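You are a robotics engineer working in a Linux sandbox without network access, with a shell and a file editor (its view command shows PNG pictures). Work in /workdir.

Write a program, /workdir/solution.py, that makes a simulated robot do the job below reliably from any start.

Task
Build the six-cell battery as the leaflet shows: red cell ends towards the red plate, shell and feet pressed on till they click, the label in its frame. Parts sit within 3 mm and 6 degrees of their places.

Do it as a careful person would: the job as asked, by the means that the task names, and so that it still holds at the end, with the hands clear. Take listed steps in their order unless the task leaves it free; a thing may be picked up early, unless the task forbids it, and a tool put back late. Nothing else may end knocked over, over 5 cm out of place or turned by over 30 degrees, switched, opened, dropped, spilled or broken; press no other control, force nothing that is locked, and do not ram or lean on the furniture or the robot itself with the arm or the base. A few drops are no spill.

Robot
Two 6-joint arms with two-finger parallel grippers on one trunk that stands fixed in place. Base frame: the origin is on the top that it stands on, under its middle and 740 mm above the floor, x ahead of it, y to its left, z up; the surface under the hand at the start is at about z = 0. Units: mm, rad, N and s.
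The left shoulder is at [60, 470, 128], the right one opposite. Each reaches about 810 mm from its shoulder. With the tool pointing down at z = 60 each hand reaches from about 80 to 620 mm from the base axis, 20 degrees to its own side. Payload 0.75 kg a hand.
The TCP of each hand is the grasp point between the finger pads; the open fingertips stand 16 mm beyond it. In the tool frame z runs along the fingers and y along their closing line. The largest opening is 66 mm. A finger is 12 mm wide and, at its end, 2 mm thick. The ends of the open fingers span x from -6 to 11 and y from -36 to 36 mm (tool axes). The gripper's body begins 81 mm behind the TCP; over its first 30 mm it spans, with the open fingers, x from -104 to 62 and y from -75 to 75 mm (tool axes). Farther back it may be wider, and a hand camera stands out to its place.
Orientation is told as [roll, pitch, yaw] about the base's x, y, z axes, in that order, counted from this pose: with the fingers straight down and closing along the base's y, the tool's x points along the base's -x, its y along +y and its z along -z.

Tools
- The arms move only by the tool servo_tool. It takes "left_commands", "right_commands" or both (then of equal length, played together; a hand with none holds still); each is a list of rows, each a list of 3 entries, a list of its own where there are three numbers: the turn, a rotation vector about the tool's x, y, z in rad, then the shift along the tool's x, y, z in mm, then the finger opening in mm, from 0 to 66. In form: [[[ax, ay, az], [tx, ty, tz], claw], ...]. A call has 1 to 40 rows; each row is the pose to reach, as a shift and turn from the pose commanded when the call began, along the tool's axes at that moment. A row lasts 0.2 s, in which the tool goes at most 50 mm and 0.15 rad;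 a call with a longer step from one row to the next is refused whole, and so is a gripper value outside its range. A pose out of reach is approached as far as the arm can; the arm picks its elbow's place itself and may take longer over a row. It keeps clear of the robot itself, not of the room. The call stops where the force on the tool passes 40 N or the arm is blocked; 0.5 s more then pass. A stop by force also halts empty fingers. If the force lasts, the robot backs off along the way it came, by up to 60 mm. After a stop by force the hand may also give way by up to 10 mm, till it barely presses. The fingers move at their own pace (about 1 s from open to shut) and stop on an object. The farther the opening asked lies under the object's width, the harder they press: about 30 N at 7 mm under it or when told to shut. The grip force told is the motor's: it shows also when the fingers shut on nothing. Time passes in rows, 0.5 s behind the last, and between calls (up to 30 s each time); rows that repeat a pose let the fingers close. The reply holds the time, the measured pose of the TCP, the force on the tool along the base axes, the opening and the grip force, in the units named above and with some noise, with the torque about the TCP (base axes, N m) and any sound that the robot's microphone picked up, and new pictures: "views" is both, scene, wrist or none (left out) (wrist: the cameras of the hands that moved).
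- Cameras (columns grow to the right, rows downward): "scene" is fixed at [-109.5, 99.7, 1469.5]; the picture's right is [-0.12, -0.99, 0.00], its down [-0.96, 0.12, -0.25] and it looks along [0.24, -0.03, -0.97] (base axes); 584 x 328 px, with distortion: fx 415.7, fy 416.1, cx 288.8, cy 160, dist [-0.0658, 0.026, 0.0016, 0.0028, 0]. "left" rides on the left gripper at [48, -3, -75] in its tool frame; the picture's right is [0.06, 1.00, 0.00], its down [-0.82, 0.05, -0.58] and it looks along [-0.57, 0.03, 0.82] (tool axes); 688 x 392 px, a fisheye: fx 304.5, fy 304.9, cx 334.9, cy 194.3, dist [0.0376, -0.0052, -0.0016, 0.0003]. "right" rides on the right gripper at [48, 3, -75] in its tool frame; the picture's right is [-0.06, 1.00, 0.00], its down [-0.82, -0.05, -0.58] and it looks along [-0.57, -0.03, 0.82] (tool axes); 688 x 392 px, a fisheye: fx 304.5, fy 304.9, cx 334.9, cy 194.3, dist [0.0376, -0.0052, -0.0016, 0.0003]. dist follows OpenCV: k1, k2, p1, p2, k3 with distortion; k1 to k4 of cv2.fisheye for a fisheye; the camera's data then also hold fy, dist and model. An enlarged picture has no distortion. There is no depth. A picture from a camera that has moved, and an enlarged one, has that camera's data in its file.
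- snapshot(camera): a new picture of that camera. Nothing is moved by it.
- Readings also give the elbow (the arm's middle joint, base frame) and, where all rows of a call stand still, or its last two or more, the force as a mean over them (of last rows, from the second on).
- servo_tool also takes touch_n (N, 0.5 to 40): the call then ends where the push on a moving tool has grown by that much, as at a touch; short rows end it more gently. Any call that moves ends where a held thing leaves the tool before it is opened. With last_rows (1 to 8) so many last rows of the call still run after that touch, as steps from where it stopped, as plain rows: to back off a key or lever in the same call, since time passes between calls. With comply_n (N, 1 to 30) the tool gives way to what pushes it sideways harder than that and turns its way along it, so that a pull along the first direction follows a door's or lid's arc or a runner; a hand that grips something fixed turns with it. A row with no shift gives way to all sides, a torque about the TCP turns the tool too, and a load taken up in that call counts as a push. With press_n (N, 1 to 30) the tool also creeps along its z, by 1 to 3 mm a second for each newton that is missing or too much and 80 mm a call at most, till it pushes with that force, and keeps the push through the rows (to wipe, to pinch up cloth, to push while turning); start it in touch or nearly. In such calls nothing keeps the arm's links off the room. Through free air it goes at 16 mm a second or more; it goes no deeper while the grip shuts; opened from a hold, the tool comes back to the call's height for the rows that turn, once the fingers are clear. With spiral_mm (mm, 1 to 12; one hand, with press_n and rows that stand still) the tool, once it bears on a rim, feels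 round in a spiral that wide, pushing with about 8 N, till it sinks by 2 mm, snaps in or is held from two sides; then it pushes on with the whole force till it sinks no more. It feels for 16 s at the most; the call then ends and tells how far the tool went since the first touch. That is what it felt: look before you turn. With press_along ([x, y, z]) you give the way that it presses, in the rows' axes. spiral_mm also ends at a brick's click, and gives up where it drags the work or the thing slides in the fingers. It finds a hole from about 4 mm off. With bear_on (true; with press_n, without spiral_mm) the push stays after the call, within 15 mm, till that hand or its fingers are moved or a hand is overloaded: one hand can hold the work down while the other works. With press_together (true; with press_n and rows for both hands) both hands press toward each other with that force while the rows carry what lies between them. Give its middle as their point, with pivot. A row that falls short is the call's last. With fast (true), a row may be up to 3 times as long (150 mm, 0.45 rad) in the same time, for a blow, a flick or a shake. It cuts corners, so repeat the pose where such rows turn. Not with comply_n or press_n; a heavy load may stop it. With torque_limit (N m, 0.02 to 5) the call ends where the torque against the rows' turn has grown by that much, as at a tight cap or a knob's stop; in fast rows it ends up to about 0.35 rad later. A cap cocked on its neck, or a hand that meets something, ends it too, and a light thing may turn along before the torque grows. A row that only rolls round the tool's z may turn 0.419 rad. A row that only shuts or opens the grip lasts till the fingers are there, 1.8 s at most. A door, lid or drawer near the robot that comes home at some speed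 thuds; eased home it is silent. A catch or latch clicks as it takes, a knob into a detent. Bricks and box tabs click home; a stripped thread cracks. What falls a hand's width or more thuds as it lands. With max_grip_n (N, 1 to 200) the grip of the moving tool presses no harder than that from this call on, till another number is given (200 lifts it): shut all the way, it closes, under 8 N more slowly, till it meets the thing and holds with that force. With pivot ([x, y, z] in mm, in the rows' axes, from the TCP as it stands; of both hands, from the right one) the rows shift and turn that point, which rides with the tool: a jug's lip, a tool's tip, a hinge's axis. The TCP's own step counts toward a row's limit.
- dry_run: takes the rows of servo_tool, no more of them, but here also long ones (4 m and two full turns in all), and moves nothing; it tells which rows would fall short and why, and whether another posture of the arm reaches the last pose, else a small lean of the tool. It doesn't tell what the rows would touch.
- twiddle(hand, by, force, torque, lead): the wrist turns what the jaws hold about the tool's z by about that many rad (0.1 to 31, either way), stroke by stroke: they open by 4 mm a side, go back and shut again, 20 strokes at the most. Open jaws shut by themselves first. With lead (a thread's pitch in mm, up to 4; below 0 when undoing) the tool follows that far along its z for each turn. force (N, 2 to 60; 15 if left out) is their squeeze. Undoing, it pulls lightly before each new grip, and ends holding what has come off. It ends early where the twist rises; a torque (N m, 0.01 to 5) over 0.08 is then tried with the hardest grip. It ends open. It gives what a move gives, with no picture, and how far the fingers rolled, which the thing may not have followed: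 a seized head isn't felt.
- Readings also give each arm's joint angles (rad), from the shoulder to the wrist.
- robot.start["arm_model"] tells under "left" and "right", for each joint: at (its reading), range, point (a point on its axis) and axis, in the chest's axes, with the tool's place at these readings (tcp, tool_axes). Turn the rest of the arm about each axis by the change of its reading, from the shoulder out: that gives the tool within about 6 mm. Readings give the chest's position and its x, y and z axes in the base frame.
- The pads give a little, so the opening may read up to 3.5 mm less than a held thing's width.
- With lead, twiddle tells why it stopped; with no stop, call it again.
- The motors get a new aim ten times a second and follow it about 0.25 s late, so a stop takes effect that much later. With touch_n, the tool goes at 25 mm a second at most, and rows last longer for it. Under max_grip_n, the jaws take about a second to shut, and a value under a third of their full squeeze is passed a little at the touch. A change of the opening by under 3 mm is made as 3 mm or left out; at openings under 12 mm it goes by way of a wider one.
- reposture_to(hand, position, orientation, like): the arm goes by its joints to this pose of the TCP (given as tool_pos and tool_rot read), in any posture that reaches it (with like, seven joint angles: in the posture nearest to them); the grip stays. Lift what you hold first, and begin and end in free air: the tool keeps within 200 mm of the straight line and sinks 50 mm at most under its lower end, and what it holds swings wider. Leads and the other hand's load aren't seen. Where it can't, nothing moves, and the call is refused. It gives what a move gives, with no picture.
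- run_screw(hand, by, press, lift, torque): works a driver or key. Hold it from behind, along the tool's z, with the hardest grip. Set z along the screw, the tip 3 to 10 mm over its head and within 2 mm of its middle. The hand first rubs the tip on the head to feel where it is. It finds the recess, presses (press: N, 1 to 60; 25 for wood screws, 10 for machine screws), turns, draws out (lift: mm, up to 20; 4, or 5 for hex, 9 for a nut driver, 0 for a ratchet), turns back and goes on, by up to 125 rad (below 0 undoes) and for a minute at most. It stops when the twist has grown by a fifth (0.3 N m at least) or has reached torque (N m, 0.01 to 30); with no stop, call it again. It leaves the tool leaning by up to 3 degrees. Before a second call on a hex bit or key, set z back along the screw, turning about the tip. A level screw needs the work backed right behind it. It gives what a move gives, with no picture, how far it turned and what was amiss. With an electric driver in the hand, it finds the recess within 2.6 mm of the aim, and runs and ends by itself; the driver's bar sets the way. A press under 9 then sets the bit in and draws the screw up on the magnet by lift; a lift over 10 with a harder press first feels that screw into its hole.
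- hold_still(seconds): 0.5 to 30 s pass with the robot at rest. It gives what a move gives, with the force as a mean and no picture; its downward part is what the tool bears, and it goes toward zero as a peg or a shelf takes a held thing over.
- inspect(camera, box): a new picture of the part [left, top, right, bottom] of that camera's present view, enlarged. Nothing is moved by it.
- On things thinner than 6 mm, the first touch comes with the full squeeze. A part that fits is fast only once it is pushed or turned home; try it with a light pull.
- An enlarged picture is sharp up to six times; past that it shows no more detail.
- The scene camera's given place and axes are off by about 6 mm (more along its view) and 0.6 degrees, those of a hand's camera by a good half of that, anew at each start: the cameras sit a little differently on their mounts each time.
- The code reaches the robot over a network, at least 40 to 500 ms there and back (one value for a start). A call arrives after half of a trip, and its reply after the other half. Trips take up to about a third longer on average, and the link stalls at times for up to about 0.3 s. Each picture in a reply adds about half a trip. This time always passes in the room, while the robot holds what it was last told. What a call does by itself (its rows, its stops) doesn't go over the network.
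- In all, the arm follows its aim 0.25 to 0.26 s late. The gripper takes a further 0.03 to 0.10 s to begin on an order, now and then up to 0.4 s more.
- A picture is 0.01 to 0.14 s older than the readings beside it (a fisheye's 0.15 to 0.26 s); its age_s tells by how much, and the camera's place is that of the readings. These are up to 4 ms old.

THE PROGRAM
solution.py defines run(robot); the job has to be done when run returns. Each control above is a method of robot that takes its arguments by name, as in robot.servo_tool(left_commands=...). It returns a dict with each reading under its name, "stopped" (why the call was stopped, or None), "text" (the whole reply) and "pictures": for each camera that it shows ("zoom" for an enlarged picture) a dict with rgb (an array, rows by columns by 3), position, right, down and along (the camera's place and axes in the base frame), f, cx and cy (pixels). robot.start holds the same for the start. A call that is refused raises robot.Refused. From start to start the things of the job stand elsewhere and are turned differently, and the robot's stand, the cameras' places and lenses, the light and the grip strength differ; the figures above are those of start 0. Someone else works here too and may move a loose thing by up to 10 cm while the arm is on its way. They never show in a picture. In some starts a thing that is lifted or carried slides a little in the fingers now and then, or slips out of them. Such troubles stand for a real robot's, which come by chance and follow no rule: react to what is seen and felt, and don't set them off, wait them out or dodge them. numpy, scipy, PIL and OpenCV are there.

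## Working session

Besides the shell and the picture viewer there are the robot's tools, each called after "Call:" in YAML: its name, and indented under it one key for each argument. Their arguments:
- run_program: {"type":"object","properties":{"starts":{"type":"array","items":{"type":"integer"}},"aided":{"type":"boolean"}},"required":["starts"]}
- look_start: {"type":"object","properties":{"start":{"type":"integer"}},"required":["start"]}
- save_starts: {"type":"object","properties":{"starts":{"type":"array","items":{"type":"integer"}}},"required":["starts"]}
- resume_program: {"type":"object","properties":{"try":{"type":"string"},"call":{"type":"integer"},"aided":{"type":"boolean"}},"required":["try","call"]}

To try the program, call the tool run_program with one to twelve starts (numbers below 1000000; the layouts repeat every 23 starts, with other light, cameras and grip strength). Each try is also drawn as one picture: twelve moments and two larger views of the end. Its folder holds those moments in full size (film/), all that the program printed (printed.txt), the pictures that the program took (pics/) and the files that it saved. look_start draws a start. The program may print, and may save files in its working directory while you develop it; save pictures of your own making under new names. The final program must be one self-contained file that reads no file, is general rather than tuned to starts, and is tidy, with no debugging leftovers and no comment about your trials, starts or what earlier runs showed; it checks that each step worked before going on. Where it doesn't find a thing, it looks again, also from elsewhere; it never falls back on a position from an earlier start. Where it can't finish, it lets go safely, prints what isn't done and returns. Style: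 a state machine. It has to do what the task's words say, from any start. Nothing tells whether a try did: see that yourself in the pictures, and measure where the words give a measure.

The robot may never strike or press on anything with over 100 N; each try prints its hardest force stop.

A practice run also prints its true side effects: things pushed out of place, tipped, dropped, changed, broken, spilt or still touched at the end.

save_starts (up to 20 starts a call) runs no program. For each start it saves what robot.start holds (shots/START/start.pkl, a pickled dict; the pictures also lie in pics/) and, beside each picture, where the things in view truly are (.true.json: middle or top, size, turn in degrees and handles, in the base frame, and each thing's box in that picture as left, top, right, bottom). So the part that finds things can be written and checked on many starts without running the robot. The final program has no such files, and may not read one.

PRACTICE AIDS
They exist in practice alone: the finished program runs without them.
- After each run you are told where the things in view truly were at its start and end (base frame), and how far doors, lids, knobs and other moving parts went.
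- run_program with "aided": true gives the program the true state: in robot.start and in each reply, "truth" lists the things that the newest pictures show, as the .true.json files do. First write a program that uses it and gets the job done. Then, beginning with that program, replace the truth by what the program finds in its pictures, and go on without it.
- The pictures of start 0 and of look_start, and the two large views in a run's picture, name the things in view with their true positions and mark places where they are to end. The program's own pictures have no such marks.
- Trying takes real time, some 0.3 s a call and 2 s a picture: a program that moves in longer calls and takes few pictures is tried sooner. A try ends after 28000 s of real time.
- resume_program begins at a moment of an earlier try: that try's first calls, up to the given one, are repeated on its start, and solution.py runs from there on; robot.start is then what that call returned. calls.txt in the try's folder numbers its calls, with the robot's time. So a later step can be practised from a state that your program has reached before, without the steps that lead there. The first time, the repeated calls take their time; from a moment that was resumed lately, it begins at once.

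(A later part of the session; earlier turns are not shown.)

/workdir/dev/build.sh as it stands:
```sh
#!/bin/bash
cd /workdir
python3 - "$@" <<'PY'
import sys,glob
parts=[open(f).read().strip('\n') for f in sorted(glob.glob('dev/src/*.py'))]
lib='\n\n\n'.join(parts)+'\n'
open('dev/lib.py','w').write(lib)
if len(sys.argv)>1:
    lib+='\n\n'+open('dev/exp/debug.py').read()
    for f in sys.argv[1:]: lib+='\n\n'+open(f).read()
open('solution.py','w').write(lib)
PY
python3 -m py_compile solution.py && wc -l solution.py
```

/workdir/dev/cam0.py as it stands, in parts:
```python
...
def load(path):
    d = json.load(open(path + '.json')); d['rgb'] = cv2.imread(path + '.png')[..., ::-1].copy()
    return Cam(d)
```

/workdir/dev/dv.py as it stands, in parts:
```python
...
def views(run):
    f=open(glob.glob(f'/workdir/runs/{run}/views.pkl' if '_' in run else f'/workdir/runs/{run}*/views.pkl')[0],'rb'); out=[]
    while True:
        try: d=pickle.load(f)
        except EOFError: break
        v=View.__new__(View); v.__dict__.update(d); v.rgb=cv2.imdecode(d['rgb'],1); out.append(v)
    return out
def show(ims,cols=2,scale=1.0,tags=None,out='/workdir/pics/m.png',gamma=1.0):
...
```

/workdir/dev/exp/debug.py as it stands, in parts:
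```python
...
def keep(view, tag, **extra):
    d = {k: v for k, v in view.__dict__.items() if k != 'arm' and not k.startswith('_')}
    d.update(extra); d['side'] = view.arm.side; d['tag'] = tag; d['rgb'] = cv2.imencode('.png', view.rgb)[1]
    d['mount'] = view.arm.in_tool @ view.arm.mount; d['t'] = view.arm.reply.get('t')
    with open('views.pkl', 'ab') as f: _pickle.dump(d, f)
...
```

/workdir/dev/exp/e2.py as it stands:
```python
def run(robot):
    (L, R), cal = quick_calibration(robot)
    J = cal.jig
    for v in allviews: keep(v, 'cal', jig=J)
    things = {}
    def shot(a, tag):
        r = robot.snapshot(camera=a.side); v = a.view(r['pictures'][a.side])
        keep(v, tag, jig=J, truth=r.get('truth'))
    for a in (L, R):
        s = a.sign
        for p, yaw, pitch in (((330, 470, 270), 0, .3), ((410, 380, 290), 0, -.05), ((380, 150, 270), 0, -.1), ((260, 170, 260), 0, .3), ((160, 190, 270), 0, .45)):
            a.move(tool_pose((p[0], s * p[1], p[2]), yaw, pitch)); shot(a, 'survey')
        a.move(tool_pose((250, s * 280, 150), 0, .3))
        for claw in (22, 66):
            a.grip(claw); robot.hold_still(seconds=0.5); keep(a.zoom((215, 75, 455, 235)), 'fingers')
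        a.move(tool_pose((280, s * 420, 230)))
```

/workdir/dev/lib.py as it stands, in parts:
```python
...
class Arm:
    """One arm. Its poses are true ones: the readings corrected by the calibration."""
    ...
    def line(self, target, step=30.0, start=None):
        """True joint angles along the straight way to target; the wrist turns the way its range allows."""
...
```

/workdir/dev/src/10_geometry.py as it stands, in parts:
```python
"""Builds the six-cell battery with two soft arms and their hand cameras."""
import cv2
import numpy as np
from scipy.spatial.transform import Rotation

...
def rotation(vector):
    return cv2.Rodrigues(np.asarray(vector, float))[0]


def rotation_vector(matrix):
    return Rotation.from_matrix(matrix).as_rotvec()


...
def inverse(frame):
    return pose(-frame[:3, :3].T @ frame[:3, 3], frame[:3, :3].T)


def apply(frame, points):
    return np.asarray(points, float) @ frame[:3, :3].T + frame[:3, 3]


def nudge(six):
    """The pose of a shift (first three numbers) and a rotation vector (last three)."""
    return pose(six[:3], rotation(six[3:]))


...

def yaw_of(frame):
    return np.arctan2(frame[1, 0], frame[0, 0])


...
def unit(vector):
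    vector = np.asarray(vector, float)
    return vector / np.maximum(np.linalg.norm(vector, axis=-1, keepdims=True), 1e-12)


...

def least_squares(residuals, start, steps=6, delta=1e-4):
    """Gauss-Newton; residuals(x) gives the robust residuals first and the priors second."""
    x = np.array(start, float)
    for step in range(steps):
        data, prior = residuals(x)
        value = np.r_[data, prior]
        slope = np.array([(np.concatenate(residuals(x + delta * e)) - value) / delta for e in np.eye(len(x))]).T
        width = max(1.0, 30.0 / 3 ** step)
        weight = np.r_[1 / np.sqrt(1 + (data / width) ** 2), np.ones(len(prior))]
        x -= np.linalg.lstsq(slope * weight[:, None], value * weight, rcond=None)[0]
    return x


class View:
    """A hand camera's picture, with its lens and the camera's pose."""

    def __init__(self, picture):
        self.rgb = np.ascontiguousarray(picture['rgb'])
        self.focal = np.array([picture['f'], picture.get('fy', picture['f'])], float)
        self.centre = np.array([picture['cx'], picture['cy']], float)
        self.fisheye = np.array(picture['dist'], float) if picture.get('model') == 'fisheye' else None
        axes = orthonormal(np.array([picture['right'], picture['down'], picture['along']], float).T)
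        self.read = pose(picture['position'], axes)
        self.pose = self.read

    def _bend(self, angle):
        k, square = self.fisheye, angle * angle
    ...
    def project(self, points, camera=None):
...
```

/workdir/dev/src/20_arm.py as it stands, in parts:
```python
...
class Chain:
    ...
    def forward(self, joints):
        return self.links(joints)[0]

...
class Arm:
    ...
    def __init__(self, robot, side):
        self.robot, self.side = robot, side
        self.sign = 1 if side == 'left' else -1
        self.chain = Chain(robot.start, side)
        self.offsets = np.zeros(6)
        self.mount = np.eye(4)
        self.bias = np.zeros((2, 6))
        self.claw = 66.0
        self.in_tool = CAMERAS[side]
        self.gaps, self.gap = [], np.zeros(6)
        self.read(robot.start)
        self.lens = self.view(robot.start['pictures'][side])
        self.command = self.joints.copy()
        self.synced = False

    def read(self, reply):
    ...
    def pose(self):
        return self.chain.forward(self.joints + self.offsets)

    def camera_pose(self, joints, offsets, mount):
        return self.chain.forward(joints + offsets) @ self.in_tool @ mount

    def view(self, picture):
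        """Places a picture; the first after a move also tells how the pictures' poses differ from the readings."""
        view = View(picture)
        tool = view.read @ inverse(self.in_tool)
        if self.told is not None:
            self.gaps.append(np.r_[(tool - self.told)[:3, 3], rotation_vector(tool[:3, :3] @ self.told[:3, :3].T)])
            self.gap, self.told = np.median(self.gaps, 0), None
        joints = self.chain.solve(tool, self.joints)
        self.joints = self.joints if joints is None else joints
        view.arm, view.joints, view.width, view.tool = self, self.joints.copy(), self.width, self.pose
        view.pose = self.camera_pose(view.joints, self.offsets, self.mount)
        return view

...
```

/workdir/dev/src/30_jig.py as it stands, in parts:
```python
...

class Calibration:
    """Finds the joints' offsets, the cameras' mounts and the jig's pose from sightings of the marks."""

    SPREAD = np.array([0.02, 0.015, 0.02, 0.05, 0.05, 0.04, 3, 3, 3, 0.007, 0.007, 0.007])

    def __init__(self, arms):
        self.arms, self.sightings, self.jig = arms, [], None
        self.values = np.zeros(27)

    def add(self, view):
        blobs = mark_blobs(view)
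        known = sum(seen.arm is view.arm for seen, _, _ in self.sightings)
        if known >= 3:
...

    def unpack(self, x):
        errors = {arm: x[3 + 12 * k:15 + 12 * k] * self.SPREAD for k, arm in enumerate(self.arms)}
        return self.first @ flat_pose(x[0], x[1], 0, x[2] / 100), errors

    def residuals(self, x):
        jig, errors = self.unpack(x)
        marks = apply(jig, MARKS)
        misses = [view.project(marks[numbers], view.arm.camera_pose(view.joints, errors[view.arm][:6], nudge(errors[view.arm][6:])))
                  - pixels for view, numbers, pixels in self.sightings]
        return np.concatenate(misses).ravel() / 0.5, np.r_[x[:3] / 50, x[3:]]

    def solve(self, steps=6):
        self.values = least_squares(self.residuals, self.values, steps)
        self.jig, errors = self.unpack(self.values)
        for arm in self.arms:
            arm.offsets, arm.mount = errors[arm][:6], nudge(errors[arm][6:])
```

View /workdir/pics/m.png

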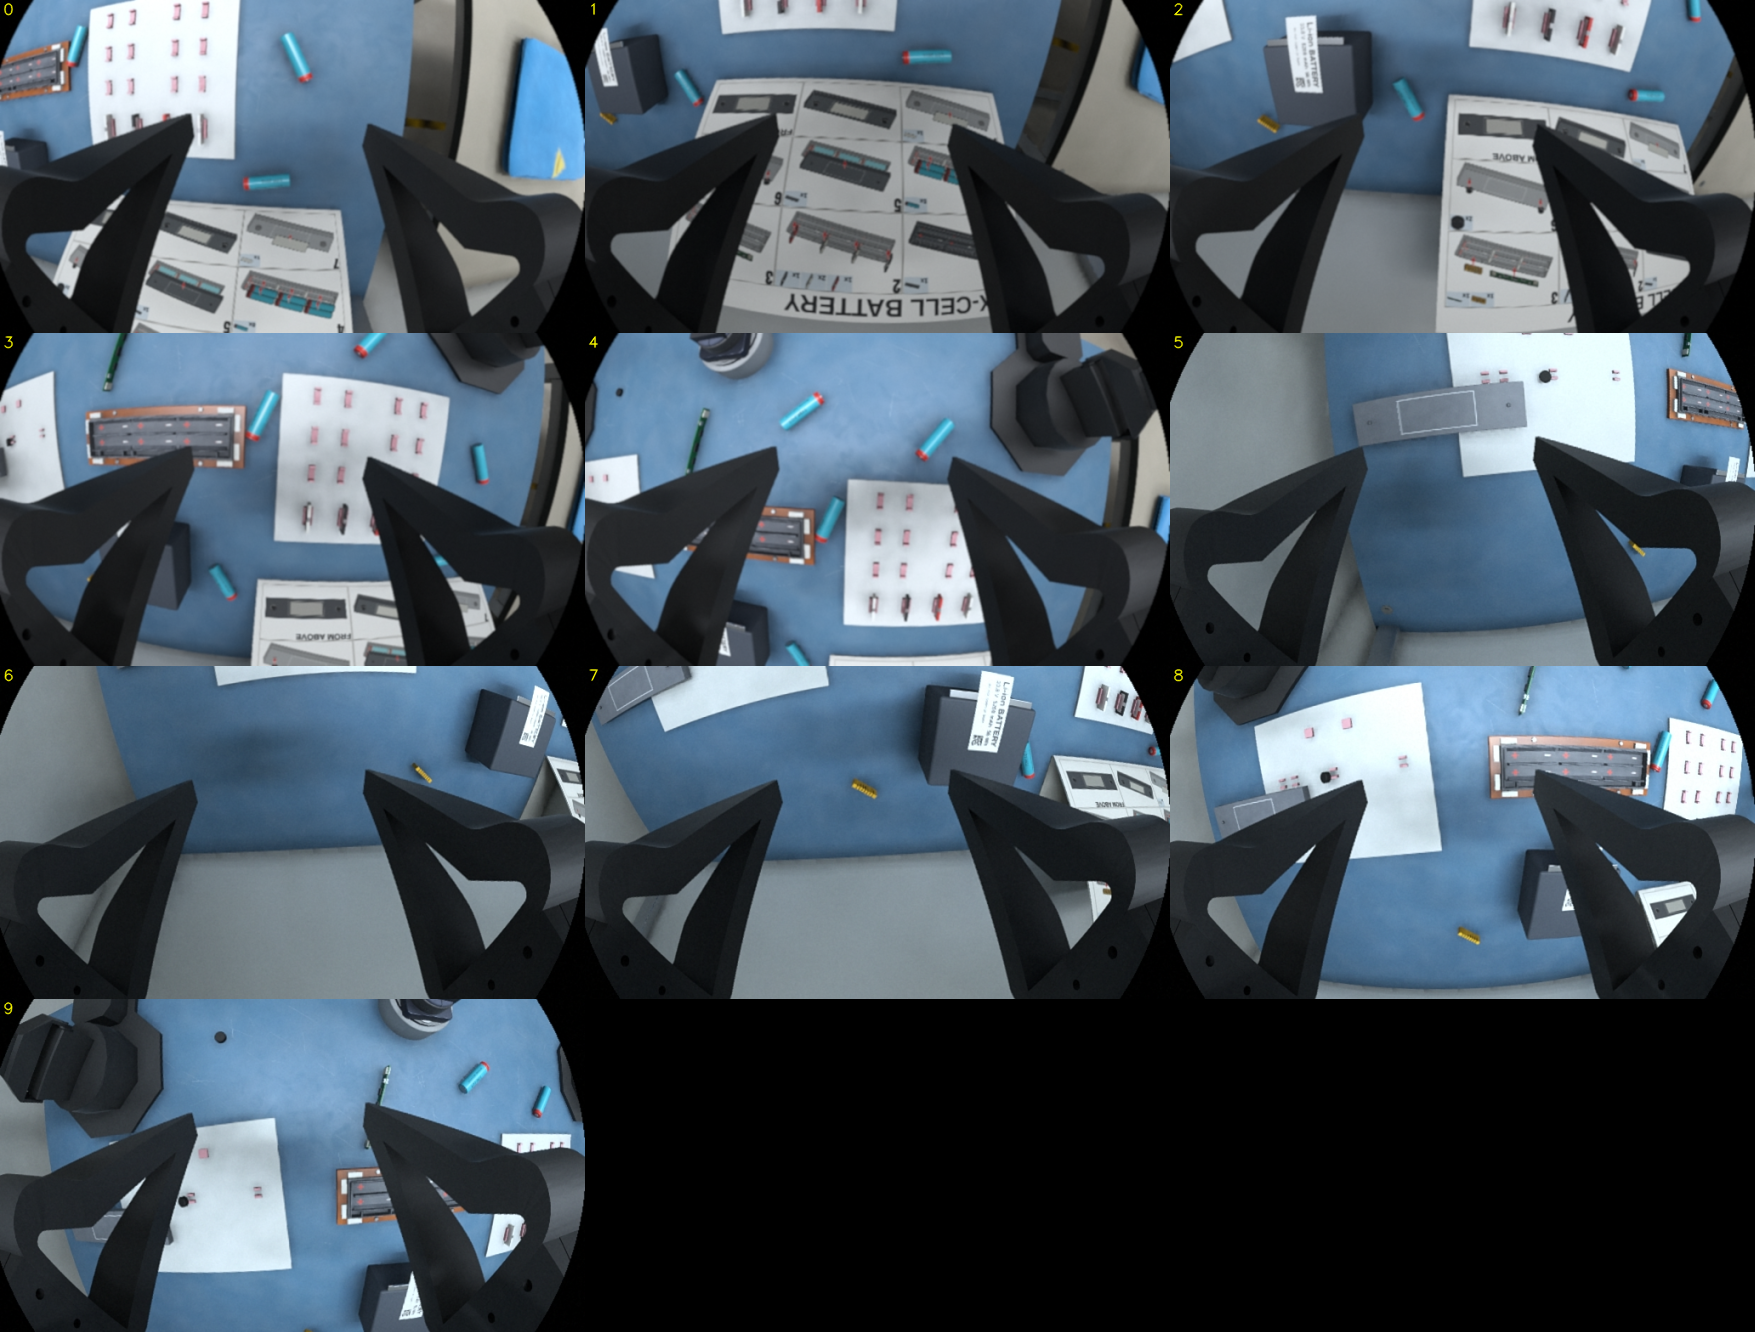

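```bash
cd /workdir && cat > dev/t8.py <<'E'
from dv import *
ims=[]
for s in (0,1,6,7,8,10,12,13):
    V=views(f'013_start{s}')
    for side in ('left','right'):
        px=np.concatenate([cv2.GaussianBlur(v.rgb,(0,0),0.7)[:170,60:630].reshape(-1,3) for v in V if v.side==side and v.tag in('survey','cal')]).astype(float)
        l=np.log(px+8); a=l[:,0]-l[:,1]; b=l[:,2]-l[:,1]
        i=np.clip(((a+1.5)*100).astype(int),0,299); j=np.clip(((1.0-b)*100).astype(int),0,259); k=j*300+i
        n=np.bincount(k,minlength=78000); m=np.stack([np.bincount(k,px[:,c],78000) for c in range(3)],1)/np.maximum(n,1)[:,None]
        w=np.clip(np.log(n+1)/4,0,1)[:,None]*(n>1)[:,None]
        im=(255*(1-w)+w*m).reshape(260,300,3).astype(np.uint8).copy()
        for g in range(0,301,50): cv2.line(im,(g,0),(g,260),(0,0,0) if g==150 else (200,200,200)); cv2.line(im,(0,g),(300,g),(0,0,0) if g==100 else (200,200,200))
        ims.append(im)
        blue=(a<-0.1)&(b>0.08); white=(px.min(1)>140)&(abs(a)<.2)&(abs(b)<.2)&(px.max(1)<250)
        print(s,side,'bench',np.median(a[blue]).round(2),np.median(b[blue]).round(2),np.median(px[blue,1]),'white',np.median(a[white]).round(2),np.median(b[white]).round(2),np.median(px[white,1]))
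show(ims[:12],4,1.3)
E
cd dev && python3 t8.py
```

```text
0 left bench -0.21 0.13 148.0 white 0.02 -0.03 195.0
0 right bench -0.22 0.14 140.0 white 0.0 -0.01 192.0
1 left bench -0.18 0.1 163.0 white -0.13 0.08 190.0
1 right bench -0.23 0.14 121.0 white -0.0 -0.01 203.0
6 left bench -0.26 0.14 144.0 white -0.02 -0.04 214.0
6 right bench -0.26 0.14 124.0 white -0.01 -0.02 217.0
7 left bench -0.21 0.14 121.0 white 0.02 -0.03 200.0
7 right bench -0.25 0.17 134.0 white -0.01 0.0 204.0
8 left bench -0.23 0.15 126.0 white 0.01 -0.02 207.0
8 right bench -0.24 0.18 132.0 white 0.0 0.01 221.0
10 left bench -0.29 0.16 146.0 white -0.04 -0.01 218.0
10 right bench -0.25 0.16 140.0 white -0.01 -0.01 211.0
12 left bench -0.28 0.21 133.0 white -0.04 0.03 201.0
12 right bench -0.31 0.21 128.0 white -0.08 0.04 217.0
13 left bench -0.3 0.17 125.0 white -0.05 -0.0 218.0
13 right bench -0.25 0.16 121.0 white -0.0 -0.01 195.0
```

View /workdir/pics/m.png

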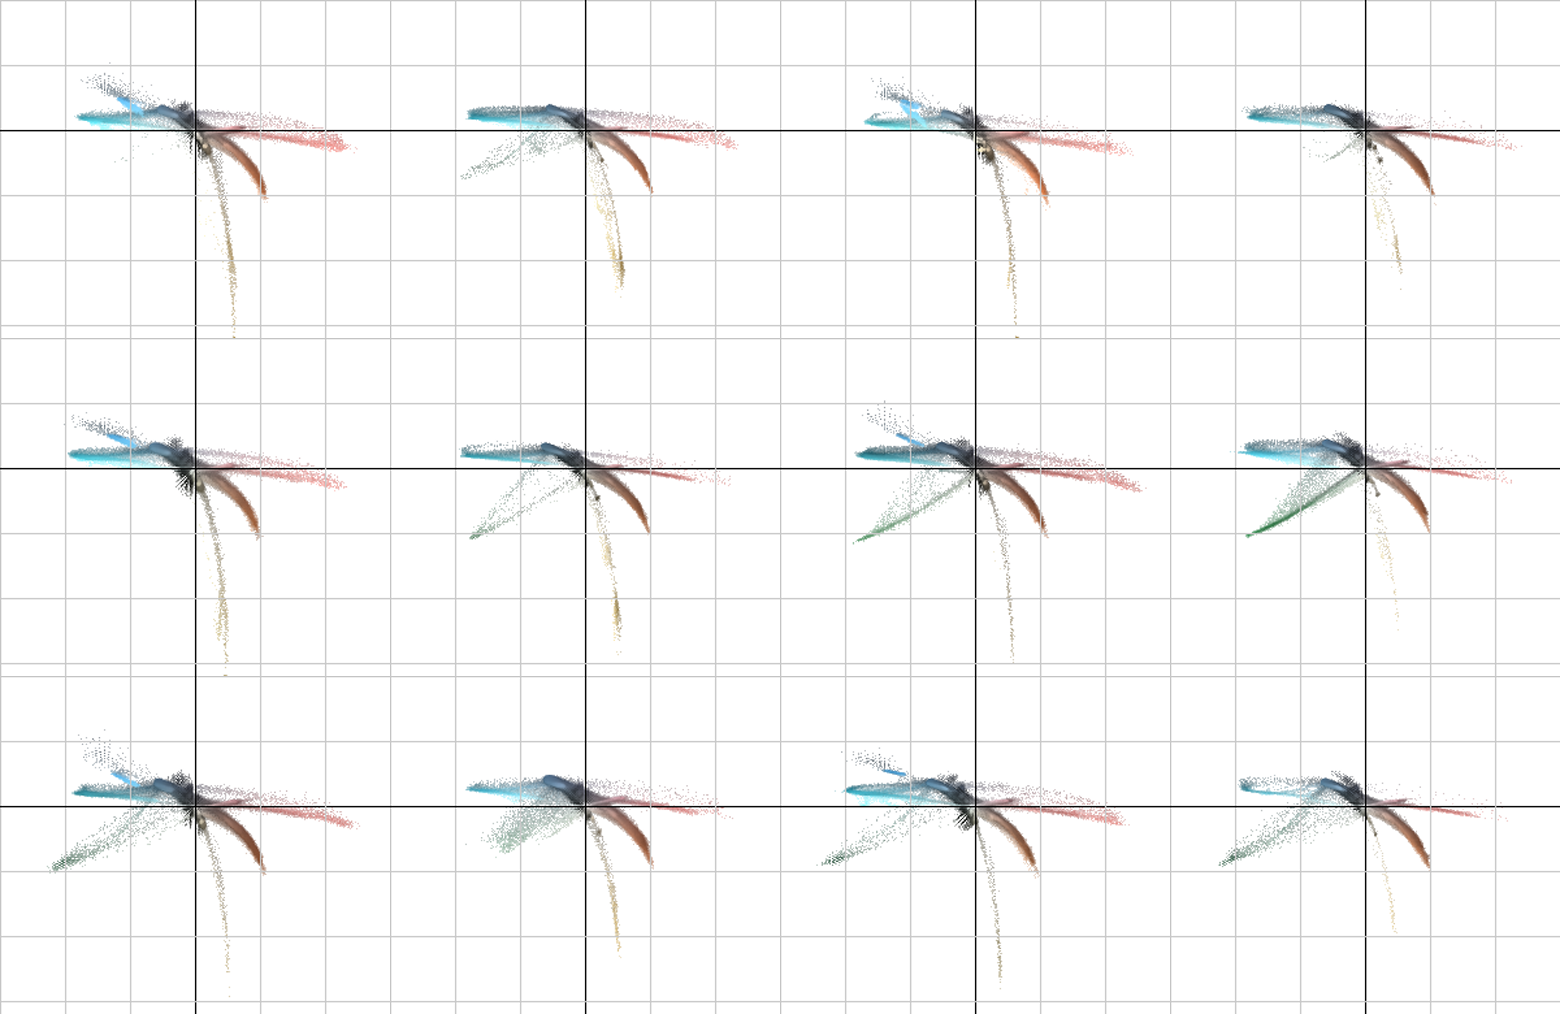

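```bash
cd /workdir && python3 - <<'E'
s=open('dev/src/10_geometry.py').read()
i=s.index('class View:')
head=s[:i].rstrip()+'\n'
head=head.replace('import cv2\nimport numpy as np\n','import copy\n\nimport cv2\nimport numpy as np\nfrom scipy.spatial import ConvexHull\n')
head=head.replace('''def yaw_of(frame):''','''def turned(frame, vector):
    """That pose, turned about its own origin by a rotation vector along the base's axes."""
    return pose(frame[:3, 3], rotation(vector) @ frame[:3, :3])


def yaw_of(frame):''')
head=head.replace('''def least_squares(''','''def ramp(value, width):
    return np.clip(value / width, 0, 1)


def grid(xs, ys, zs):
    return np.stack(np.meshgrid(xs, ys, zs, indexing='ij'), -1).reshape(-1, 3).astype(float)


def least_squares(''')
open('dev/src/10_geometry.py','w').write(head)
view=s[i:]
view=view.replace('''        self.pose = self.read
''','''        self.pose = self.read
        self.tool, self.width, self.cast, self.maps = None, 66.0, np.zeros(2), {}
''')
view+='''
    def pixel_size(self, point):
        return np.linalg.norm(point - self.pose[:3, 3]) / self.focal[0]

    def sees(self, points):
        """Which points are in the picture and not behind a finger."""
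        pixels = self.project(points)
        inside = ((pixels > 3) & (pixels < np.array(self.rgb.shape[1::-1]) - 4)).all(-1)
        inside &= unit(points - self.pose[:3, 3]) @ self.pose[:3, 2] > 0.5
        if self.tool is not None:
            to_tool = inverse(self.tool)
            for side in (1, -1):
                mirror = np.array([1, side, 1])
                shift = np.array([0, self.width / 2, 0])
                inside &= ~blocked(FINGER_FACES, apply(to_tool, self.pose[:3, 3]) * mirror - shift,
                                   apply(to_tool, points) * mirror - shift)
        return inside

    def in_hand(self):
        """The same picture, placed in the tool's frame."""
        other = copy.copy(self)
        other.pose, other.tool = inverse(self.tool) @ self.pose, np.eye(4)
        return other

    def smooth(self):
        if 'smooth' not in self.maps:
            self.maps['smooth'] = cv2.GaussianBlur(self.rgb.astype(np.float32), (0, 0), 0.6 if self.fisheye is not None else 1.1)
        return self.maps['smooth']

    def colour(self, name):
        """How well each pixel matches a colour, from 0 to 1."""
        if name not in self.maps:
            logs = np.log(self.smooth() + 8)
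            red, blue = logs[..., 0] - logs[..., 1] - self.cast[0], logs[..., 2] - logs[..., 1] - self.cast[1]
            self.maps[name] = COLOURS[name](red, blue, self.smooth().mean(2)).astype(np.float32)
        return self.maps[name]

    def edges(self):
        """Thin edges, as their strength times the cosine and the sine of twice their direction."""
        if 'edges' not in self.maps:
            image = self.smooth()
            level = 8 * (cv2.blur(image, (5, 5)).mean(2, keepdims=True) + 30)
            dx, dy = cv2.Sobel(image, cv2.CV_32F, 1, 0) / level, cv2.Sobel(image, cv2.CV_32F, 0, 1) / level
            double = np.dstack([(dx * dx - dy * dy).mean(2), (2 * dx * dy).mean(2)])
            power, angle = np.linalg.norm(double, axis=2), np.arctan2(double[..., 1], double[..., 0]) / 2
            rows, columns = np.indices(power.shape, np.float32)
            crest = np.ones(power.shape, bool)
            for way in (1, -1):
                crest &= power >= cv2.remap(power, columns + way * np.cos(angle), rows + way * np.sin(angle), cv2.INTER_LINEAR)
            self.maps['edges'] = double * (crest / (power + FAINT ** 2))[..., None]
        return self.maps['edges']

    def sample(self, name, pixels, level):
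        """A colour's or the edges' map at these pixels, blurred over about 2 ** level pixels."""
        if (name, 0) not in self.maps:
            self.maps[name, 0] = cv2.GaussianBlur(self.edges() if name == 'edges' else self.colour(name), (0, 0), 0.8)
        for k in range(1, level + 1):
            if (name, k) not in self.maps:
                self.maps[name, k] = cv2.pyrDown(self.maps[name, k - 1]) * (1.7 if name == 'edges' else 1)
        return lookup(self.maps[name, level], pixels / 2 ** level)
'''
top='''# --------------------------------------------------------------------------- pictures

FAINT = 0.015
TIP = np.array([1.0, 0.0, 13.0])
FINGER = np.vstack([grid((-4, 6), (0.2, 1.8), (13,)), grid((-32,), (7.5, 27), (-60,)), grid((27,), (5, 28), (-55,)),
                    grid((-24, 17), (6, 24), (-36,)), grid((-22, 20), (8, 40), (-82,))])
FINGER_FACES = ConvexHull(FINGER).equations


def neutral(red, blue):
    return ramp(0.17 - np.hypot(red, blue - 0.01), 0.07)


def stands_out(light):
    ground = cv2.medianBlur(light.astype(np.uint8), 31) + 10.0
    return ramp(np.abs(light + 10 - ground) / ground - 0.05, 0.1)


# Colours, by the logarithms of red over green and of blue over green, and by the brightness.
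COLOURS = {
    'teal': lambda r, b, light: ramp(-r - 1.6 * np.maximum(b, 0) - 0.1, 0.12) * ramp(b + 0.12, 0.08),
    'green': lambda r, b, light: ramp(-r - 0.08, 0.1) * ramp(-b - 0.02, 0.1),
    'red': lambda r, b, light: ramp(r - 0.38, 0.15) * ramp(b + 0.4 * r, 0.1),
    'yellow': lambda r, b, light: ramp(-b - 1.5 * np.abs(r) - 0.1, 0.15),
    'blue': lambda r, b, light: ramp(-r - 0.08, 0.06) * ramp(b + 0.35 * r, 0.04),
    'dark': lambda r, b, light: ramp(95 - light, 30) * ramp(0.25 - np.hypot(r, b), 0.1),
    'grey': lambda r, b, light: neutral(r, b) * ramp(light - 65, 25) * ramp(190 - light, 25),
    'pale': lambda r, b, light: neutral(r, b) * ramp(light - 80, 30),
    'white': lambda r, b, light: neutral(r, b) * ramp(light - 130, 30),
    'odd': lambda r, b, light: stands_out(light) * ramp(light - 60, 30) * ramp(r + 0.15, 0.08) * ramp(0.45 - r, 0.1),
}


def lookup(image, pixels):
    pixels = np.asarray(pixels, np.float32)
    table = pixels.reshape(len(pixels), -1, 2)
    values = cv2.remap(image, table, None, cv2.INTER_LINEAR, borderMode=cv2.BORDER_REPLICATE)
    return values.reshape(pixels.shape[:-1] + image.shape[2:])


def blocked(faces, eye, points):
    """Whether the sight lines from eye to the points pass through a convex body."""
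    height, slope = faces[:, :3] @ eye + faces[:, 3], (points - eye) @ faces[:, :3].T
    crossing = -height / np.where(np.abs(slope) < 1e-9, 1e-9, slope)
    enters = np.where(slope < 0, crossing, 0).max(-1)
    return enters < np.where(slope >= 0, crossing, 1).min(-1).clip(max=1)


'''
open('dev/src/15_pictures.py','w').write(top+view)
a=open('dev/src/20_arm.py').read()
a=a.replace("view.arm, view.joints, view.width, view.tool = self, self.joints.copy(), self.width, self.pose\n        view.pose = self.camera_pose(view.joints, self.offsets, self.mount)\n        return view",
"view.arm, view.joints, view.width = self, self.joints.copy(), self.width\n        return self.place(view)\n\n    def place(self, view):\n        view.pose, view.cast = self.camera_pose(view.joints, self.offsets, self.mount), self.cast\n        view.tool = self.chain.forward(view.joints + self.offsets)\n        return view")
a=a.replace("        self.gaps, self.gap = [], np.zeros(6)\n","        self.gaps, self.gap, self.cast = [], np.zeros(6), np.zeros(2)\n")
open('dev/src/20_arm.py','w').write(a)
d=open('dev/exp/debug.py').read()
d=d.replace("if k != 'arm' and","if k not in ('arm', 'maps') and")
open('dev/exp/debug.py','w').write(d)
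d=open('dev/dv.py').read()
d=d.replace("v=View.__new__(View); v.__dict__.update(d);","v=View.__new__(View); v.cast=np.zeros(2); v.maps={}; v.__dict__.update(d);")
open('dev/dv.py','w').write(d)
E
cat > dev/src/25_fit.py <<'E'
# --------------------------------------------------------------------------- fitting shapes to pictures
# A shape is a function of the eye's place in the thing's own frame. It gives the edges seen from there,
# as points with their directions, and spots: (colour, points, weight) that should have that colour, or
# with a negative weight should not.

def segment(a, b, spacing=3.0):
    a, b = np.array(a, float), np.array(b, float)
    count = int(np.clip(np.linalg.norm(b - a) / spacing, 3, 16))
    shares = (np.arange(count)[:, None] + 0.8) / (count + 0.6)
    return np.hstack([a + (b - a) * shares, np.tile(unit(b - a), (count, 1))])


def rectangle(x, y, z):
    corners = [(x, y, z), (-x, y, z), (-x, -y, z), (x, -y, z)]
    return np.vstack([segment(corners[k - 1], corners[k]) for k in range(4)])


def box_edges(eye, half):
    """The edges of a box that border on a face turned to the eye."""
    edges = []
    for along in range(3):
        u, v = (along + 1) % 3, (along + 2) % 3
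        for su in (1, -1):
            for sv in (1, -1):
                if su * eye[u] > half[u] or sv * eye[v] > half[v]:
                    ends = np.zeros((2, 3))
                    ends[:, u], ends[:, v], ends[:, along] = su * half[u], sv * half[v], (-half[along], half[along])
                    edges.append(segment(*ends))
    return np.vstack(edges)


def ring(eye, x, radius, facing=0):
    """The part in sight of a circle round the x axis; all of it, if it is an end (facing 1 or -1) turned to the eye."""
    angles = np.arange(20) * np.pi / 10 + np.arctan2(eye[2], eye[1])
    out = np.c_[0 * angles, np.cos(angles), np.sin(angles)]
    edges = np.hstack([out * radius + (x, 0, 0), np.cross((1, 0, 0), out)])
    return edges if facing * (eye[0] - x) > 0 else edges[out @ eye > radius + 0.15 * np.hypot(*eye[1:])]


def flanks(eye, first, last, radius):
    """The two outlines of a cylinder round the x axis."""
    bearing, spread = np.arctan2(eye[2], eye[1]), np.arccos(min(1.0, radius / np.hypot(*eye[1:])))
    sides = [radius * np.array([np.cos(bearing + way * spread), np.sin(bearing + way * spread)]) for way in (1, -1)]
    return np.vstack([segment((first, *side), (last, *side)) for side in sides])


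def outline(shape, view, frame):
    """The edges and spots of a shape at that pose which this picture shows, and their share of all."""
    edges, spots = shape(apply(inverse(frame), view.pose[:3, 3]))
    shown = view.sees(apply(frame, edges[:, :3]))
    spots = [(name, points[view.sees(apply(frame, points))], weight / len(points)) for name, points, weight in spots]
    return edges[shown], [spot for spot in spots if len(spot[1])], shown.mean()


def carried(frames, points):
    return np.einsum('nij,kj->nki', frames[:, :3, :3], points) + frames[:, None, :3, 3]


def match(view, edges, spots, frames, blur):
    """How well the picture bears out the edges, and the colours, at each of many poses."""
    level = int(np.clip(np.round(np.log2(max(blur / view.pixel_size(frames[0, :3, 3]), 1e-3))), 0, 5))
    lines = np.zeros(len(frames))
    if len(edges):
        pixels = view.project(carried(frames, edges[:, :3]))
        way = unit(view.project(carried(frames, edges[:, :3] + edges[:, 3:])) - pixels)
        seen = view.sample('edges', pixels, level)
        agree = seen[..., 0] * (way[..., 1] ** 2 - way[..., 0] ** 2) - seen[..., 1] * 2 * way[..., 0] * way[..., 1]
        lines = np.tanh(2.5 * agree).clip(min=-0.1).mean(1)
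    colours = sum(weight * view.sample(name, view.project(carried(frames, points)), max(level - 1, 0)).sum(1)
                  for name, points, weight in spots)
    return lines, colours + np.zeros(len(frames))


def nearest_edges(view, edges, frame, reach):
    """For each model edge point the nearest clear edge across it: its pixel, the way across, and a weight."""
    pixels = view.project(apply(frame, edges[:, :3]))
    way = unit(view.project(apply(frame, edges[:, :3] + edges[:, 3:])) - pixels)
    across = way[:, ::-1] * (1, -1)
    steps = np.arange(-np.ceil(reach) - 2, np.ceil(reach) + 3)
    line = pixels[:, None] + across[:, None] * steps[:, None]
    profile = sum(lookup(view.smooth(), line + shift * way[:, None]) for shift in (-1.5, 0, 1.5)) / 3
    slope = np.linalg.norm(profile[:, 2:] - profile[:, :-2], axis=2) / (3.5 * (profile.mean((1, 2))[:, None] + 30))
    left, middle, right = slope[:, :-2], slope[:, 1:-1], slope[:, 2:]
    strength = middle ** 2 / (middle ** 2 + FAINT ** 2) * ((middle >= left) & (middle > right))
    best = np.arange(len(edges)), (strength * middle ** 0.3 * np.exp(-(steps[2:-2] / reach) ** 2)).argmax(1)
    offset = steps[2:-2][best[1]] + ((left - right) / (2 * np.minimum(left - 2 * middle + right, -1e-9)))[best].clip(-1, 1)
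    return pixels + across * offset[:, None], across, strength[best]


class Fit:
    """A search for a shape's pose round a guess. Spread (shifts, then turns) is along the given axes."""

    def __init__(self, shape, views, guess, spread, axes=None):
        self.shape, self.guess, self.spread = shape, guess, np.array(spread, float)
        self.axes = rotation((0, 0, yaw_of(guess))) if axes is None else axes
        self.views = [view for view in views if outline(shape, view, guess)[2] > 0.3]
        self.pose, self.lines, self.colours, self.score = guess, 0.0, 0.0, -1.0

    def poses(self, x):
        steps = np.atleast_2d(x) * self.spread
        frames = np.tile(self.guess, (len(steps), 1, 1))
        frames[:, :3, :3] = Rotation.from_rotvec(steps[:, 3:] @ self.axes.T).as_matrix() @ self.guess[:3, :3]
        frames[:, :3, 3] += steps[:, :3] @ self.axes.T
        return frames

    def rate(self, x, blur):
        frames = self.poses(x)
        marks = np.mean([match(view, *outline(self.shape, view, frames[0])[:2], frames, blur) for view in self.views], 0)
        return marks[0] + 0.5 * marks[1] - 0.006 * np.sum(np.atleast_2d(x) ** 2, 1), marks

    def polish(self, x, reaches=(1.5, 1.0, 0.6, 0.4, 0.4)):
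        """Draws the shape's edges on to the pictures' ones, which are sought within these distances."""
        for reach in reaches:
            frames = self.poses(np.vstack([x, x + 1e-3 * np.eye(6)]))
            rows = [np.c_[np.eye(6), x]]
            for view in self.views:
                edges = outline(self.shape, view, frames[0])[0]
                if len(edges):
                    size = view.pixel_size(frames[0, :3, 3])
                    width = max(reach / size, 1.5)
                    found, across, strength = nearest_edges(view, edges, frames[0], width)
                    miss = np.sum((view.project(carried(frames, edges[:, :3])) - found) * across, 2)
                    weight = strength / np.sqrt(1 + (2.5 * miss[0] / width) ** 2) / np.hypot(0.8, 0.25 / size)
                    rows.append(np.c_[(miss[1:] - miss[0]).T / 1e-3, miss[0]] * weight[:, None])
            rows = np.vstack(rows)
            x = x - np.linalg.lstsq(rows[:, :6], rows[:, 6], rcond=None)[0]
        return x

    def run(self, count=1500, finalists=4):
        if not self.views:
            return self
        random = np.random.default_rng(0)
        size = np.abs(self.shape(np.array([0.0, 30.0, 200.0]))[0][:, :3]).max()
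        width = max(self.spread[:3].max(), 0.6 * size * self.spread[3:].max())
        x, scale = np.vstack([np.zeros(6), 1.2 * random.normal(size=(count, 6))]), 1.0
        while True:
            x = x[np.argsort(-self.rate(x, 0.35 * scale * width)[0])[:24]]
            if scale * width < 1.5:
                break
            scale *= 0.4
            x = np.vstack([x, np.repeat(x, count // 48, 0) + scale * random.normal(size=(count // 48 * 24, 6))])
        starts = []
        for candidate in x:
            if len(starts) < finalists and all(np.abs(candidate - other).max() * width > 1.0 for other in starts):
                starts.append(candidate)
        for start in starts + [np.zeros(6)]:
            found = self.polish(start)
            score, marks = self.rate(found, 0.3)
            if score[0] > self.score:
                self.pose, self.score, (self.lines, self.colours) = self.poses(found)[0], score[0], marks[:, 0]
        return self
E
dev/build.sh dev/exp/e2.py
cat >> dev/dv.py <<'E'
def overlay(v,shape,frame,crop=None,zoom=1,gamma=1.0):
    im=(255*(v.rgb/255.)**gamma).astype(np.uint8); e,sp,_=outline(shape,v,frame); u=v.project(apply(frame,e[:,:3])) if len(e) else np.zeros((0,2)); o=np.zeros(2)
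    if crop:
        c=v.project(frame[:3,3]); M=np.array([[zoom,0,crop*zoom-c[0]*zoom],[0,zoom,crop*zoom-c[1]*zoom]]); im=cv2.warpAffine(im,M,(2*crop*zoom,)*2,flags=cv2.INTER_CUBIC); f=lambda u:u*zoom+M[:,2]
    else: f=lambda u:u; im=im.copy()
    for p in f(u): cv2.circle(im,(int(p[0]*8),int(p[1]*8)),10,(0,255,0),-1,cv2.LINE_AA,3)
    for n,P,w in sp:
        for p in f(v.project(apply(frame,P))): cv2.circle(im,(int(p[0]),int(p[1])),1,(255,0,255) if w>0 else (255,255,0),-1)
    return im
E
cat > dev/t8.py <<'E'
from dv import *
from scipy.optimize import least_squares as LS
D=[]
for s in (0,1,6,7,8,10,11,12,13,17,20,21):
    F=[v for v in views(f'013_start{s}') if v.tag=='fingers']
    for side in ('left','right'):
        vs=[v.in_hand() for v in F if v.side==side]
        for v in vs: v.tool=None
        D.append(vs)
def fingers(p,w,L=30):
    z0,xf,xb,g,gb,th,sf,sb,af,ab,so,sfo=p; E=[]
    for s in (1,-1):
        y=w/2; fi=np.array([xf,s*(y-g),z0]); fo=np.array([xf,s*(y-g+th),z0]); bi=np.array([xb,s*(y-gb),z0])
        E+=[segment(fo,fo+L*np.array([sfo,s*so,-1]),2),segment(bi,bi+L*np.array([-sb,s*ab,-1]),2),segment(fi,bi,1.5),segment(fi+[0,s*.3,0],fo-[0,s*.3,0])]
    return np.vstack(E)
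p=np.array([13,6,-4,.4,.4,1.8,.2,.39,.08,.11,.46,.2]); X=np.zeros((len(D),6)); sp=np.array([1.5,1.5,1.5,.003,.003,.02])
for it in range(5):
    obs=[]
    for k,vs in enumerate(D):
        best=None
        sh=[(lambda eye,v=v:(fingers(p,v.width),[])) for v in vs]
        if it<2:
            f=Fit(sh[1],vs[1:],np.eye(4),sp,np.eye(3)).run(); X[k]=np.r_[f.pose[:3,3],rotation_vector(f.pose[:3,:3])]
        for v in vs:
            obs.append((k,v)+nearest_edges(v,fingers(p,v.width),nudge(X[k]),[14,10,6,4,3][it]))
    def res(z):
        q=z[:12]; Y=z[12:].reshape(-1,6); r=[]
        for k,v,f,a,s in obs:
            e=fingers(q,v.width)
            r.append(np.sum((v.project(apply(nudge(Y[k]),e[:,:3]))-f)*a,1)*s if len(e)==len(f) else 0*s)
        return np.r_[np.concatenate(r),(Y/[.7,.7,1,.002,.002,.02]).ravel()*3,(q-p)*.1]
    z=least_squares(lambda z:(lambda r:(r[:-12-6*len(D)],r[-12-6*len(D):]))(res(z)),np.r_[p,X.ravel()],4 if it else 3,1e-6); p=z[:12]; X=z[12:].reshape(-1,6)
    r=res(z)[:-12-6*len(D)]; print(p.round(3).tolist(),np.median(abs(r)),r.std())
print(np.c_[X[:,:3],X[:,3:]*1000].mean(0),np.c_[X[:,:3],X[:,3:]*1000].std(0))
show([overlay(v,lambda eye:(fingers(p,v.width),[]),nudge(X[k]),gamma=.6)[130:560] for k in (0,3) for v in D[k]],2,1)
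E
cd dev && time python3 t8.py
```

```text
825 solution.py
[15.997, 8.108, -2.01, 0.117, 0.178, 1.618, 0.2, 0.382, 0.08, 0.108, 0.37, 0.222] 0.704199357362601 2.729116567883921
[16.237, 8.034, -1.973, 0.081, 0.135, 1.562, 0.2, 0.361, 0.08, 0.101, 0.41, 0.212] 0.3776207234005679 1.6367512884436857
[16.249, 8.026, -1.977, 0.078, 0.131, 1.563, 0.2, 0.36, 0.08, 0.101, 0.431, 0.204] 0.31426118534072084 0.9342680395719969
[16.253, 8.024, -1.978, 0.078, 0.13, 1.566, 0.2, 0.361, 0.08, 0.101, 0.448, 0.198] 0.28726385366377066 0.6579517518626714
[16.253, 8.023, -1.976, 0.076, 0.131, 1.566, 0.2, 0.361, 0.08, 0.101, 0.46, 0.193] 0.26702910079269465 0.556525672607898
[ 0.    0.18  0.   -0.21 -0.    1.24] [0.64 0.35 0.82 0.36 0.45 4.17]
real	0m33.463s
user	0m35.572s
sys	0m0.324s
```

View /workdir/pics/m.png

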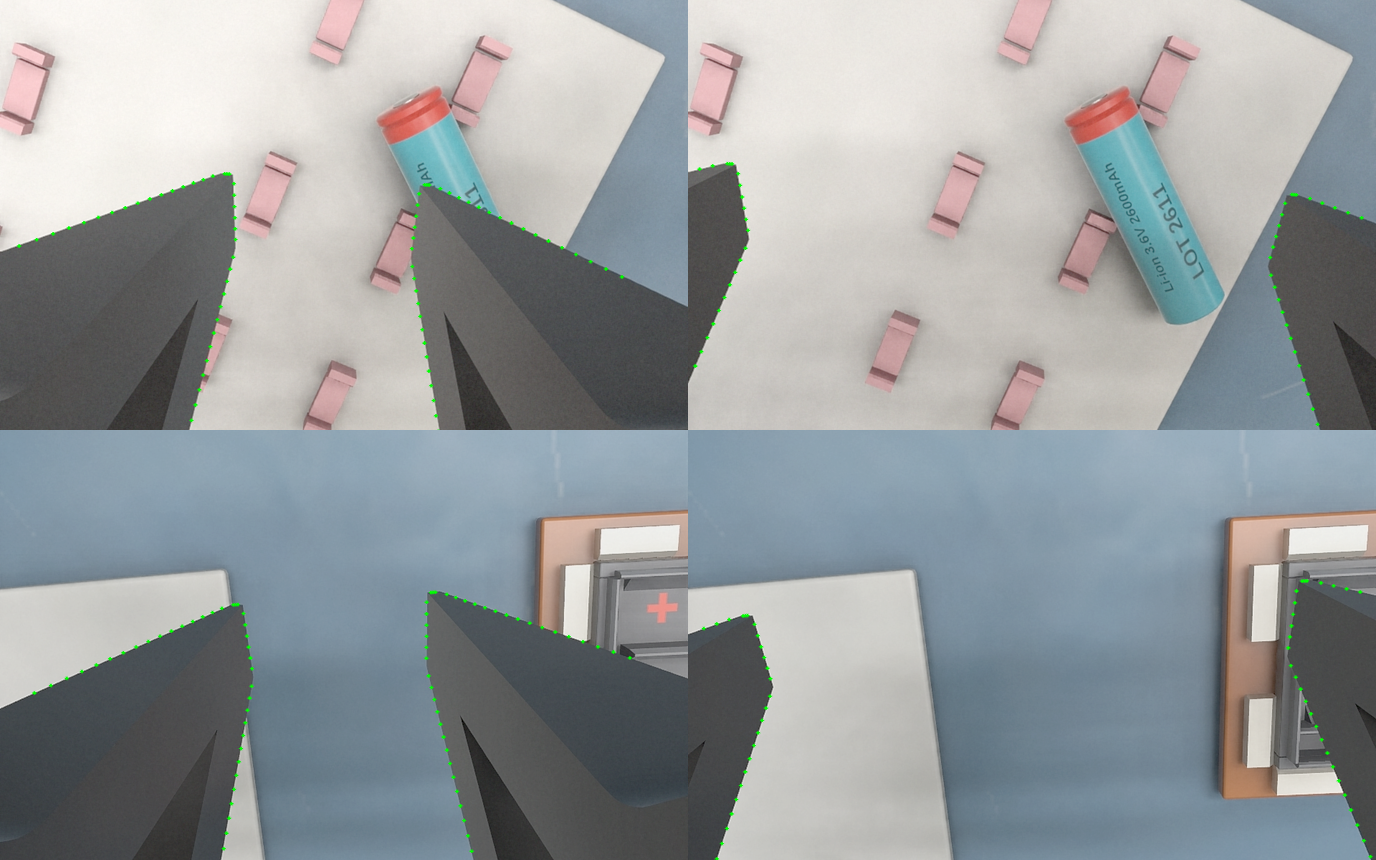

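```bash
cd /workdir && python3 - <<'E'
s=open('dev/src/15_pictures.py').read()
i=s.index('TIP = '); j=s.index('FINGER_FACES')
s=s[:i]+'''TIP = np.array([3.0, 0.0, 16.2])
FINGER = np.vstack([grid((-2, 8), (0, 1.5), (16.2,)), grid((-30,), (7.5, 27), (-57,)), grid((29,), (5, 28), (-52,)),
                    grid((-20, 18), (5, 24), (-33,)), grid((-20, 22), (8, 40), (-80,))])
'''+s[j:]
open('dev/src/15_pictures.py','w').write(s)
s=open('dev/src/30_jig.py').read()
s=s.replace('''class Calibration:
    """Finds the joints' offsets, the cameras' mounts and the jig's pose from sightings of the marks."""
''','''def finger_shape(width):
    """The outline of both fingers' ends at that opening."""
    edges = []
    for side in (1, -1):
        front, outer, back = ((x, side * (width / 2 + y), TIP[2]) for x, y in ((8, -0.1), (8, 1.5), (-2, -0.1)))
        edges += [segment(outer, np.add(outer, (5.8, side * 13.8, -30)), 2), segment(front, back, 1.5),
                  segment(back, np.add(back, (-10.8, side * 3.05, -30)), 2), segment(front, outer)]
    return lambda eye: (np.vstack(edges), [])


class Calibration:
    """Finds the joints' offsets, the cameras' mounts and the jig's pose from sightings of the marks and the fingers."""

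    TIPS = TIP + grid((0,), (-20, 20), (0,))
''')
s=s.replace('''    SPREAD = np.array([0.02, 0.015, 0.02, 0.05, 0.05, 0.04, 3, 3, 3, 0.007, 0.007, 0.007])
''','''    SPREAD = np.array([0.02, 0.01, 0.015, 0.05, 0.04, 0.04, 2, 2, 2, 0.004, 0.004, 0.004])
''').replace("(0,))\n\n    SPREAD","(0,))\n    SPREAD")
s=s.replace("self.arms, self.sightings, self.jig = arms, [], None","self.arms, self.sightings, self.tips, self.jig = arms, [], [], None")
s=s.replace('''    def unpack(self, x):''','''    def add_fingers(self, view):
        seen = view.in_hand()
        seen.tool = None
        fit = Fit(finger_shape(view.width), [seen], np.eye(4), (1.5, 1.5, 1.5, 0.001, 0.001, 0.02), np.eye(3)).run()
        if fit.lines > 0.5:
            self.tips.append((view.arm, apply(inverse(seen.pose) @ fit.pose, self.TIPS)))
        return fit.lines > 0.5

    def unpack(self, x):''')
s=s.replace('''        return np.concatenate(misses).ravel() / 0.5, np.r_[x[:3] / 50, x[3:]]''','''        tips = [apply(arm.in_tool @ nudge(errors[arm][6:]), points) - self.TIPS for arm, points in self.tips]
        return np.concatenate(misses).ravel() / 0.4, np.r_[x[:3] / 50, x[3:], np.ravel(tips) / 0.15]''')
open('dev/src/30_jig.py','w').write(s)
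E
dev/build.sh dev/exp/e2.py
cat >> dev/dv.py <<'E'
class Fake:
    def __init__(s,n): s.start=pickle.load(open(f'/workdir/shots/{n}/start.pkl','rb'))
E
cat > dev/t8.py <<'E'
from dv import *
for s in (0,1,6,7,8,10,11,12,13,17,20,21):
    V=views(f'013_start{s}'); rb=Fake(s); A={k:Arm(rb,k) for k in ('left','right')}; cal=Calibration(list(A.values()))
    true=[t for t in V[-6].truth if 'lower' in t['name']]; y0=round(V[0].jig[1,3]/50)*50
    for v in V: v.arm=A[v.side]
    def rep(): 
        cal.solve(); r=cal.residuals(cal.values)[0]*.4
        return '%2d [%5.1f %5.1f %5.2f] %.2f %.2f |'%(len(cal.sightings),cal.jig[0,3]-275.4,cal.jig[1,3]-y0,np.degrees(yaw_of(cal.jig))+90,np.median(abs(r)),r.std())
    for v in V:
        if v.tag=='cal': cal.add(v.arm.place(v))
    out=[rep()]
    ok=[cal.add_fingers(v.arm.place(v)) for v in V if v.tag=='fingers']; out.append(rep())
    for v in V:
        if v.tag=='survey': cal.add(v.arm.place(v))
    out.append(rep()); print(s,sum(ok),*out,'tips',np.abs(cal.residuals(cal.values)[1][27:]*.15).max().round(2))
E
cd dev && time python3 t8.py
```

```text
845 solution.py
0 4 16 [  1.9  -5.6 -0.89] 0.20 0.35 | 16 [  4.2  -6.2 -0.59] 0.22 0.44 | 19 [  2.5  -5.7 -0.89] 0.27 0.47 | tips 0.21
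1 4 16 [ -1.1  -1.2 -0.45] 0.17 0.27 | 16 [ -1.1  -1.0 -0.35] 0.18 0.28 | 19 [ -0.7  -1.1 -0.24] 0.19 0.28 | tips 0.11
6 4 16 [ -2.7  -0.1 -0.26] 0.23 0.43 | 16 [ -3.0   0.7 -0.10] 0.24 0.46 | 19 [ -1.9   0.1  0.13] 0.24 0.47 | tips 0.2
7 4 18 [ -3.7  -1.8 -0.04] 0.16 0.30 | 18 [ -4.1  -1.6  0.04] 0.18 0.34 | 20 [ -4.2  -1.7  0.04] 0.19 0.33 | tips 0.3
8 4 17 [ -6.7  -0.4 -0.05] 0.14 0.21 | 17 [ -7.0  -0.4  0.01] 0.14 0.22 | 20 [ -6.7  -0.4  0.03] 0.15 0.23 | tips 0.14
10 4 18 [ -2.2   1.8  0.91] 0.15 0.27 | 18 [ -0.9   1.6  1.01] 0.20 0.31 | 20 [ -0.7   1.7  0.99] 0.21 0.32 | tips 0.35
11 4 15 [ -0.6  -0.3  0.16] 0.14 0.22 | 15 [ -0.7  -0.5  0.18] 0.16 0.23 | 19 [  0.3  -0.1  0.03] 0.16 0.24 | tips 0.1
12 4 18 [-10.5  -0.1  0.11] 0.17 0.27 | 18 [-10.4  -0.0  0.19] 0.17 0.29 | 20 [-10.3  -0.0  0.20] 0.17 0.29 | tips 0.33
13 4 16 [ -0.7   0.4  0.05] 0.15 0.25 | 16 [ -0.5   0.4  0.06] 0.16 0.26 | 20 [ -0.8   0.4  0.10] 0.16 0.28 | tips 0.17
17 4 18 [ -9.2   0.0 -0.47] 0.17 0.28 | 18 [ -9.1   0.2 -0.41] 0.19 0.29 | 20 [ -9.2   0.0 -0.41] 0.19 0.28 | tips 0.41
20 4 15 [  1.6   1.2  0.24] 0.16 0.29 | 15 [ -1.1  -1.9  0.20] 0.21 0.37 | 18 [  0.0  -1.5 -0.02] 0.22 0.39 | tips 0.33
21 4 16 [ -6.3  -3.0 -0.26] 0.16 0.29 | 16 [ -5.6  -3.4 -0.32] 0.17 0.29 | 19 [ -4.9  -3.5 -0.23] 0.17 0.32 | tips 0.14
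real	0m39.747s
user	1m0.945s
sys	0m0.292s
```

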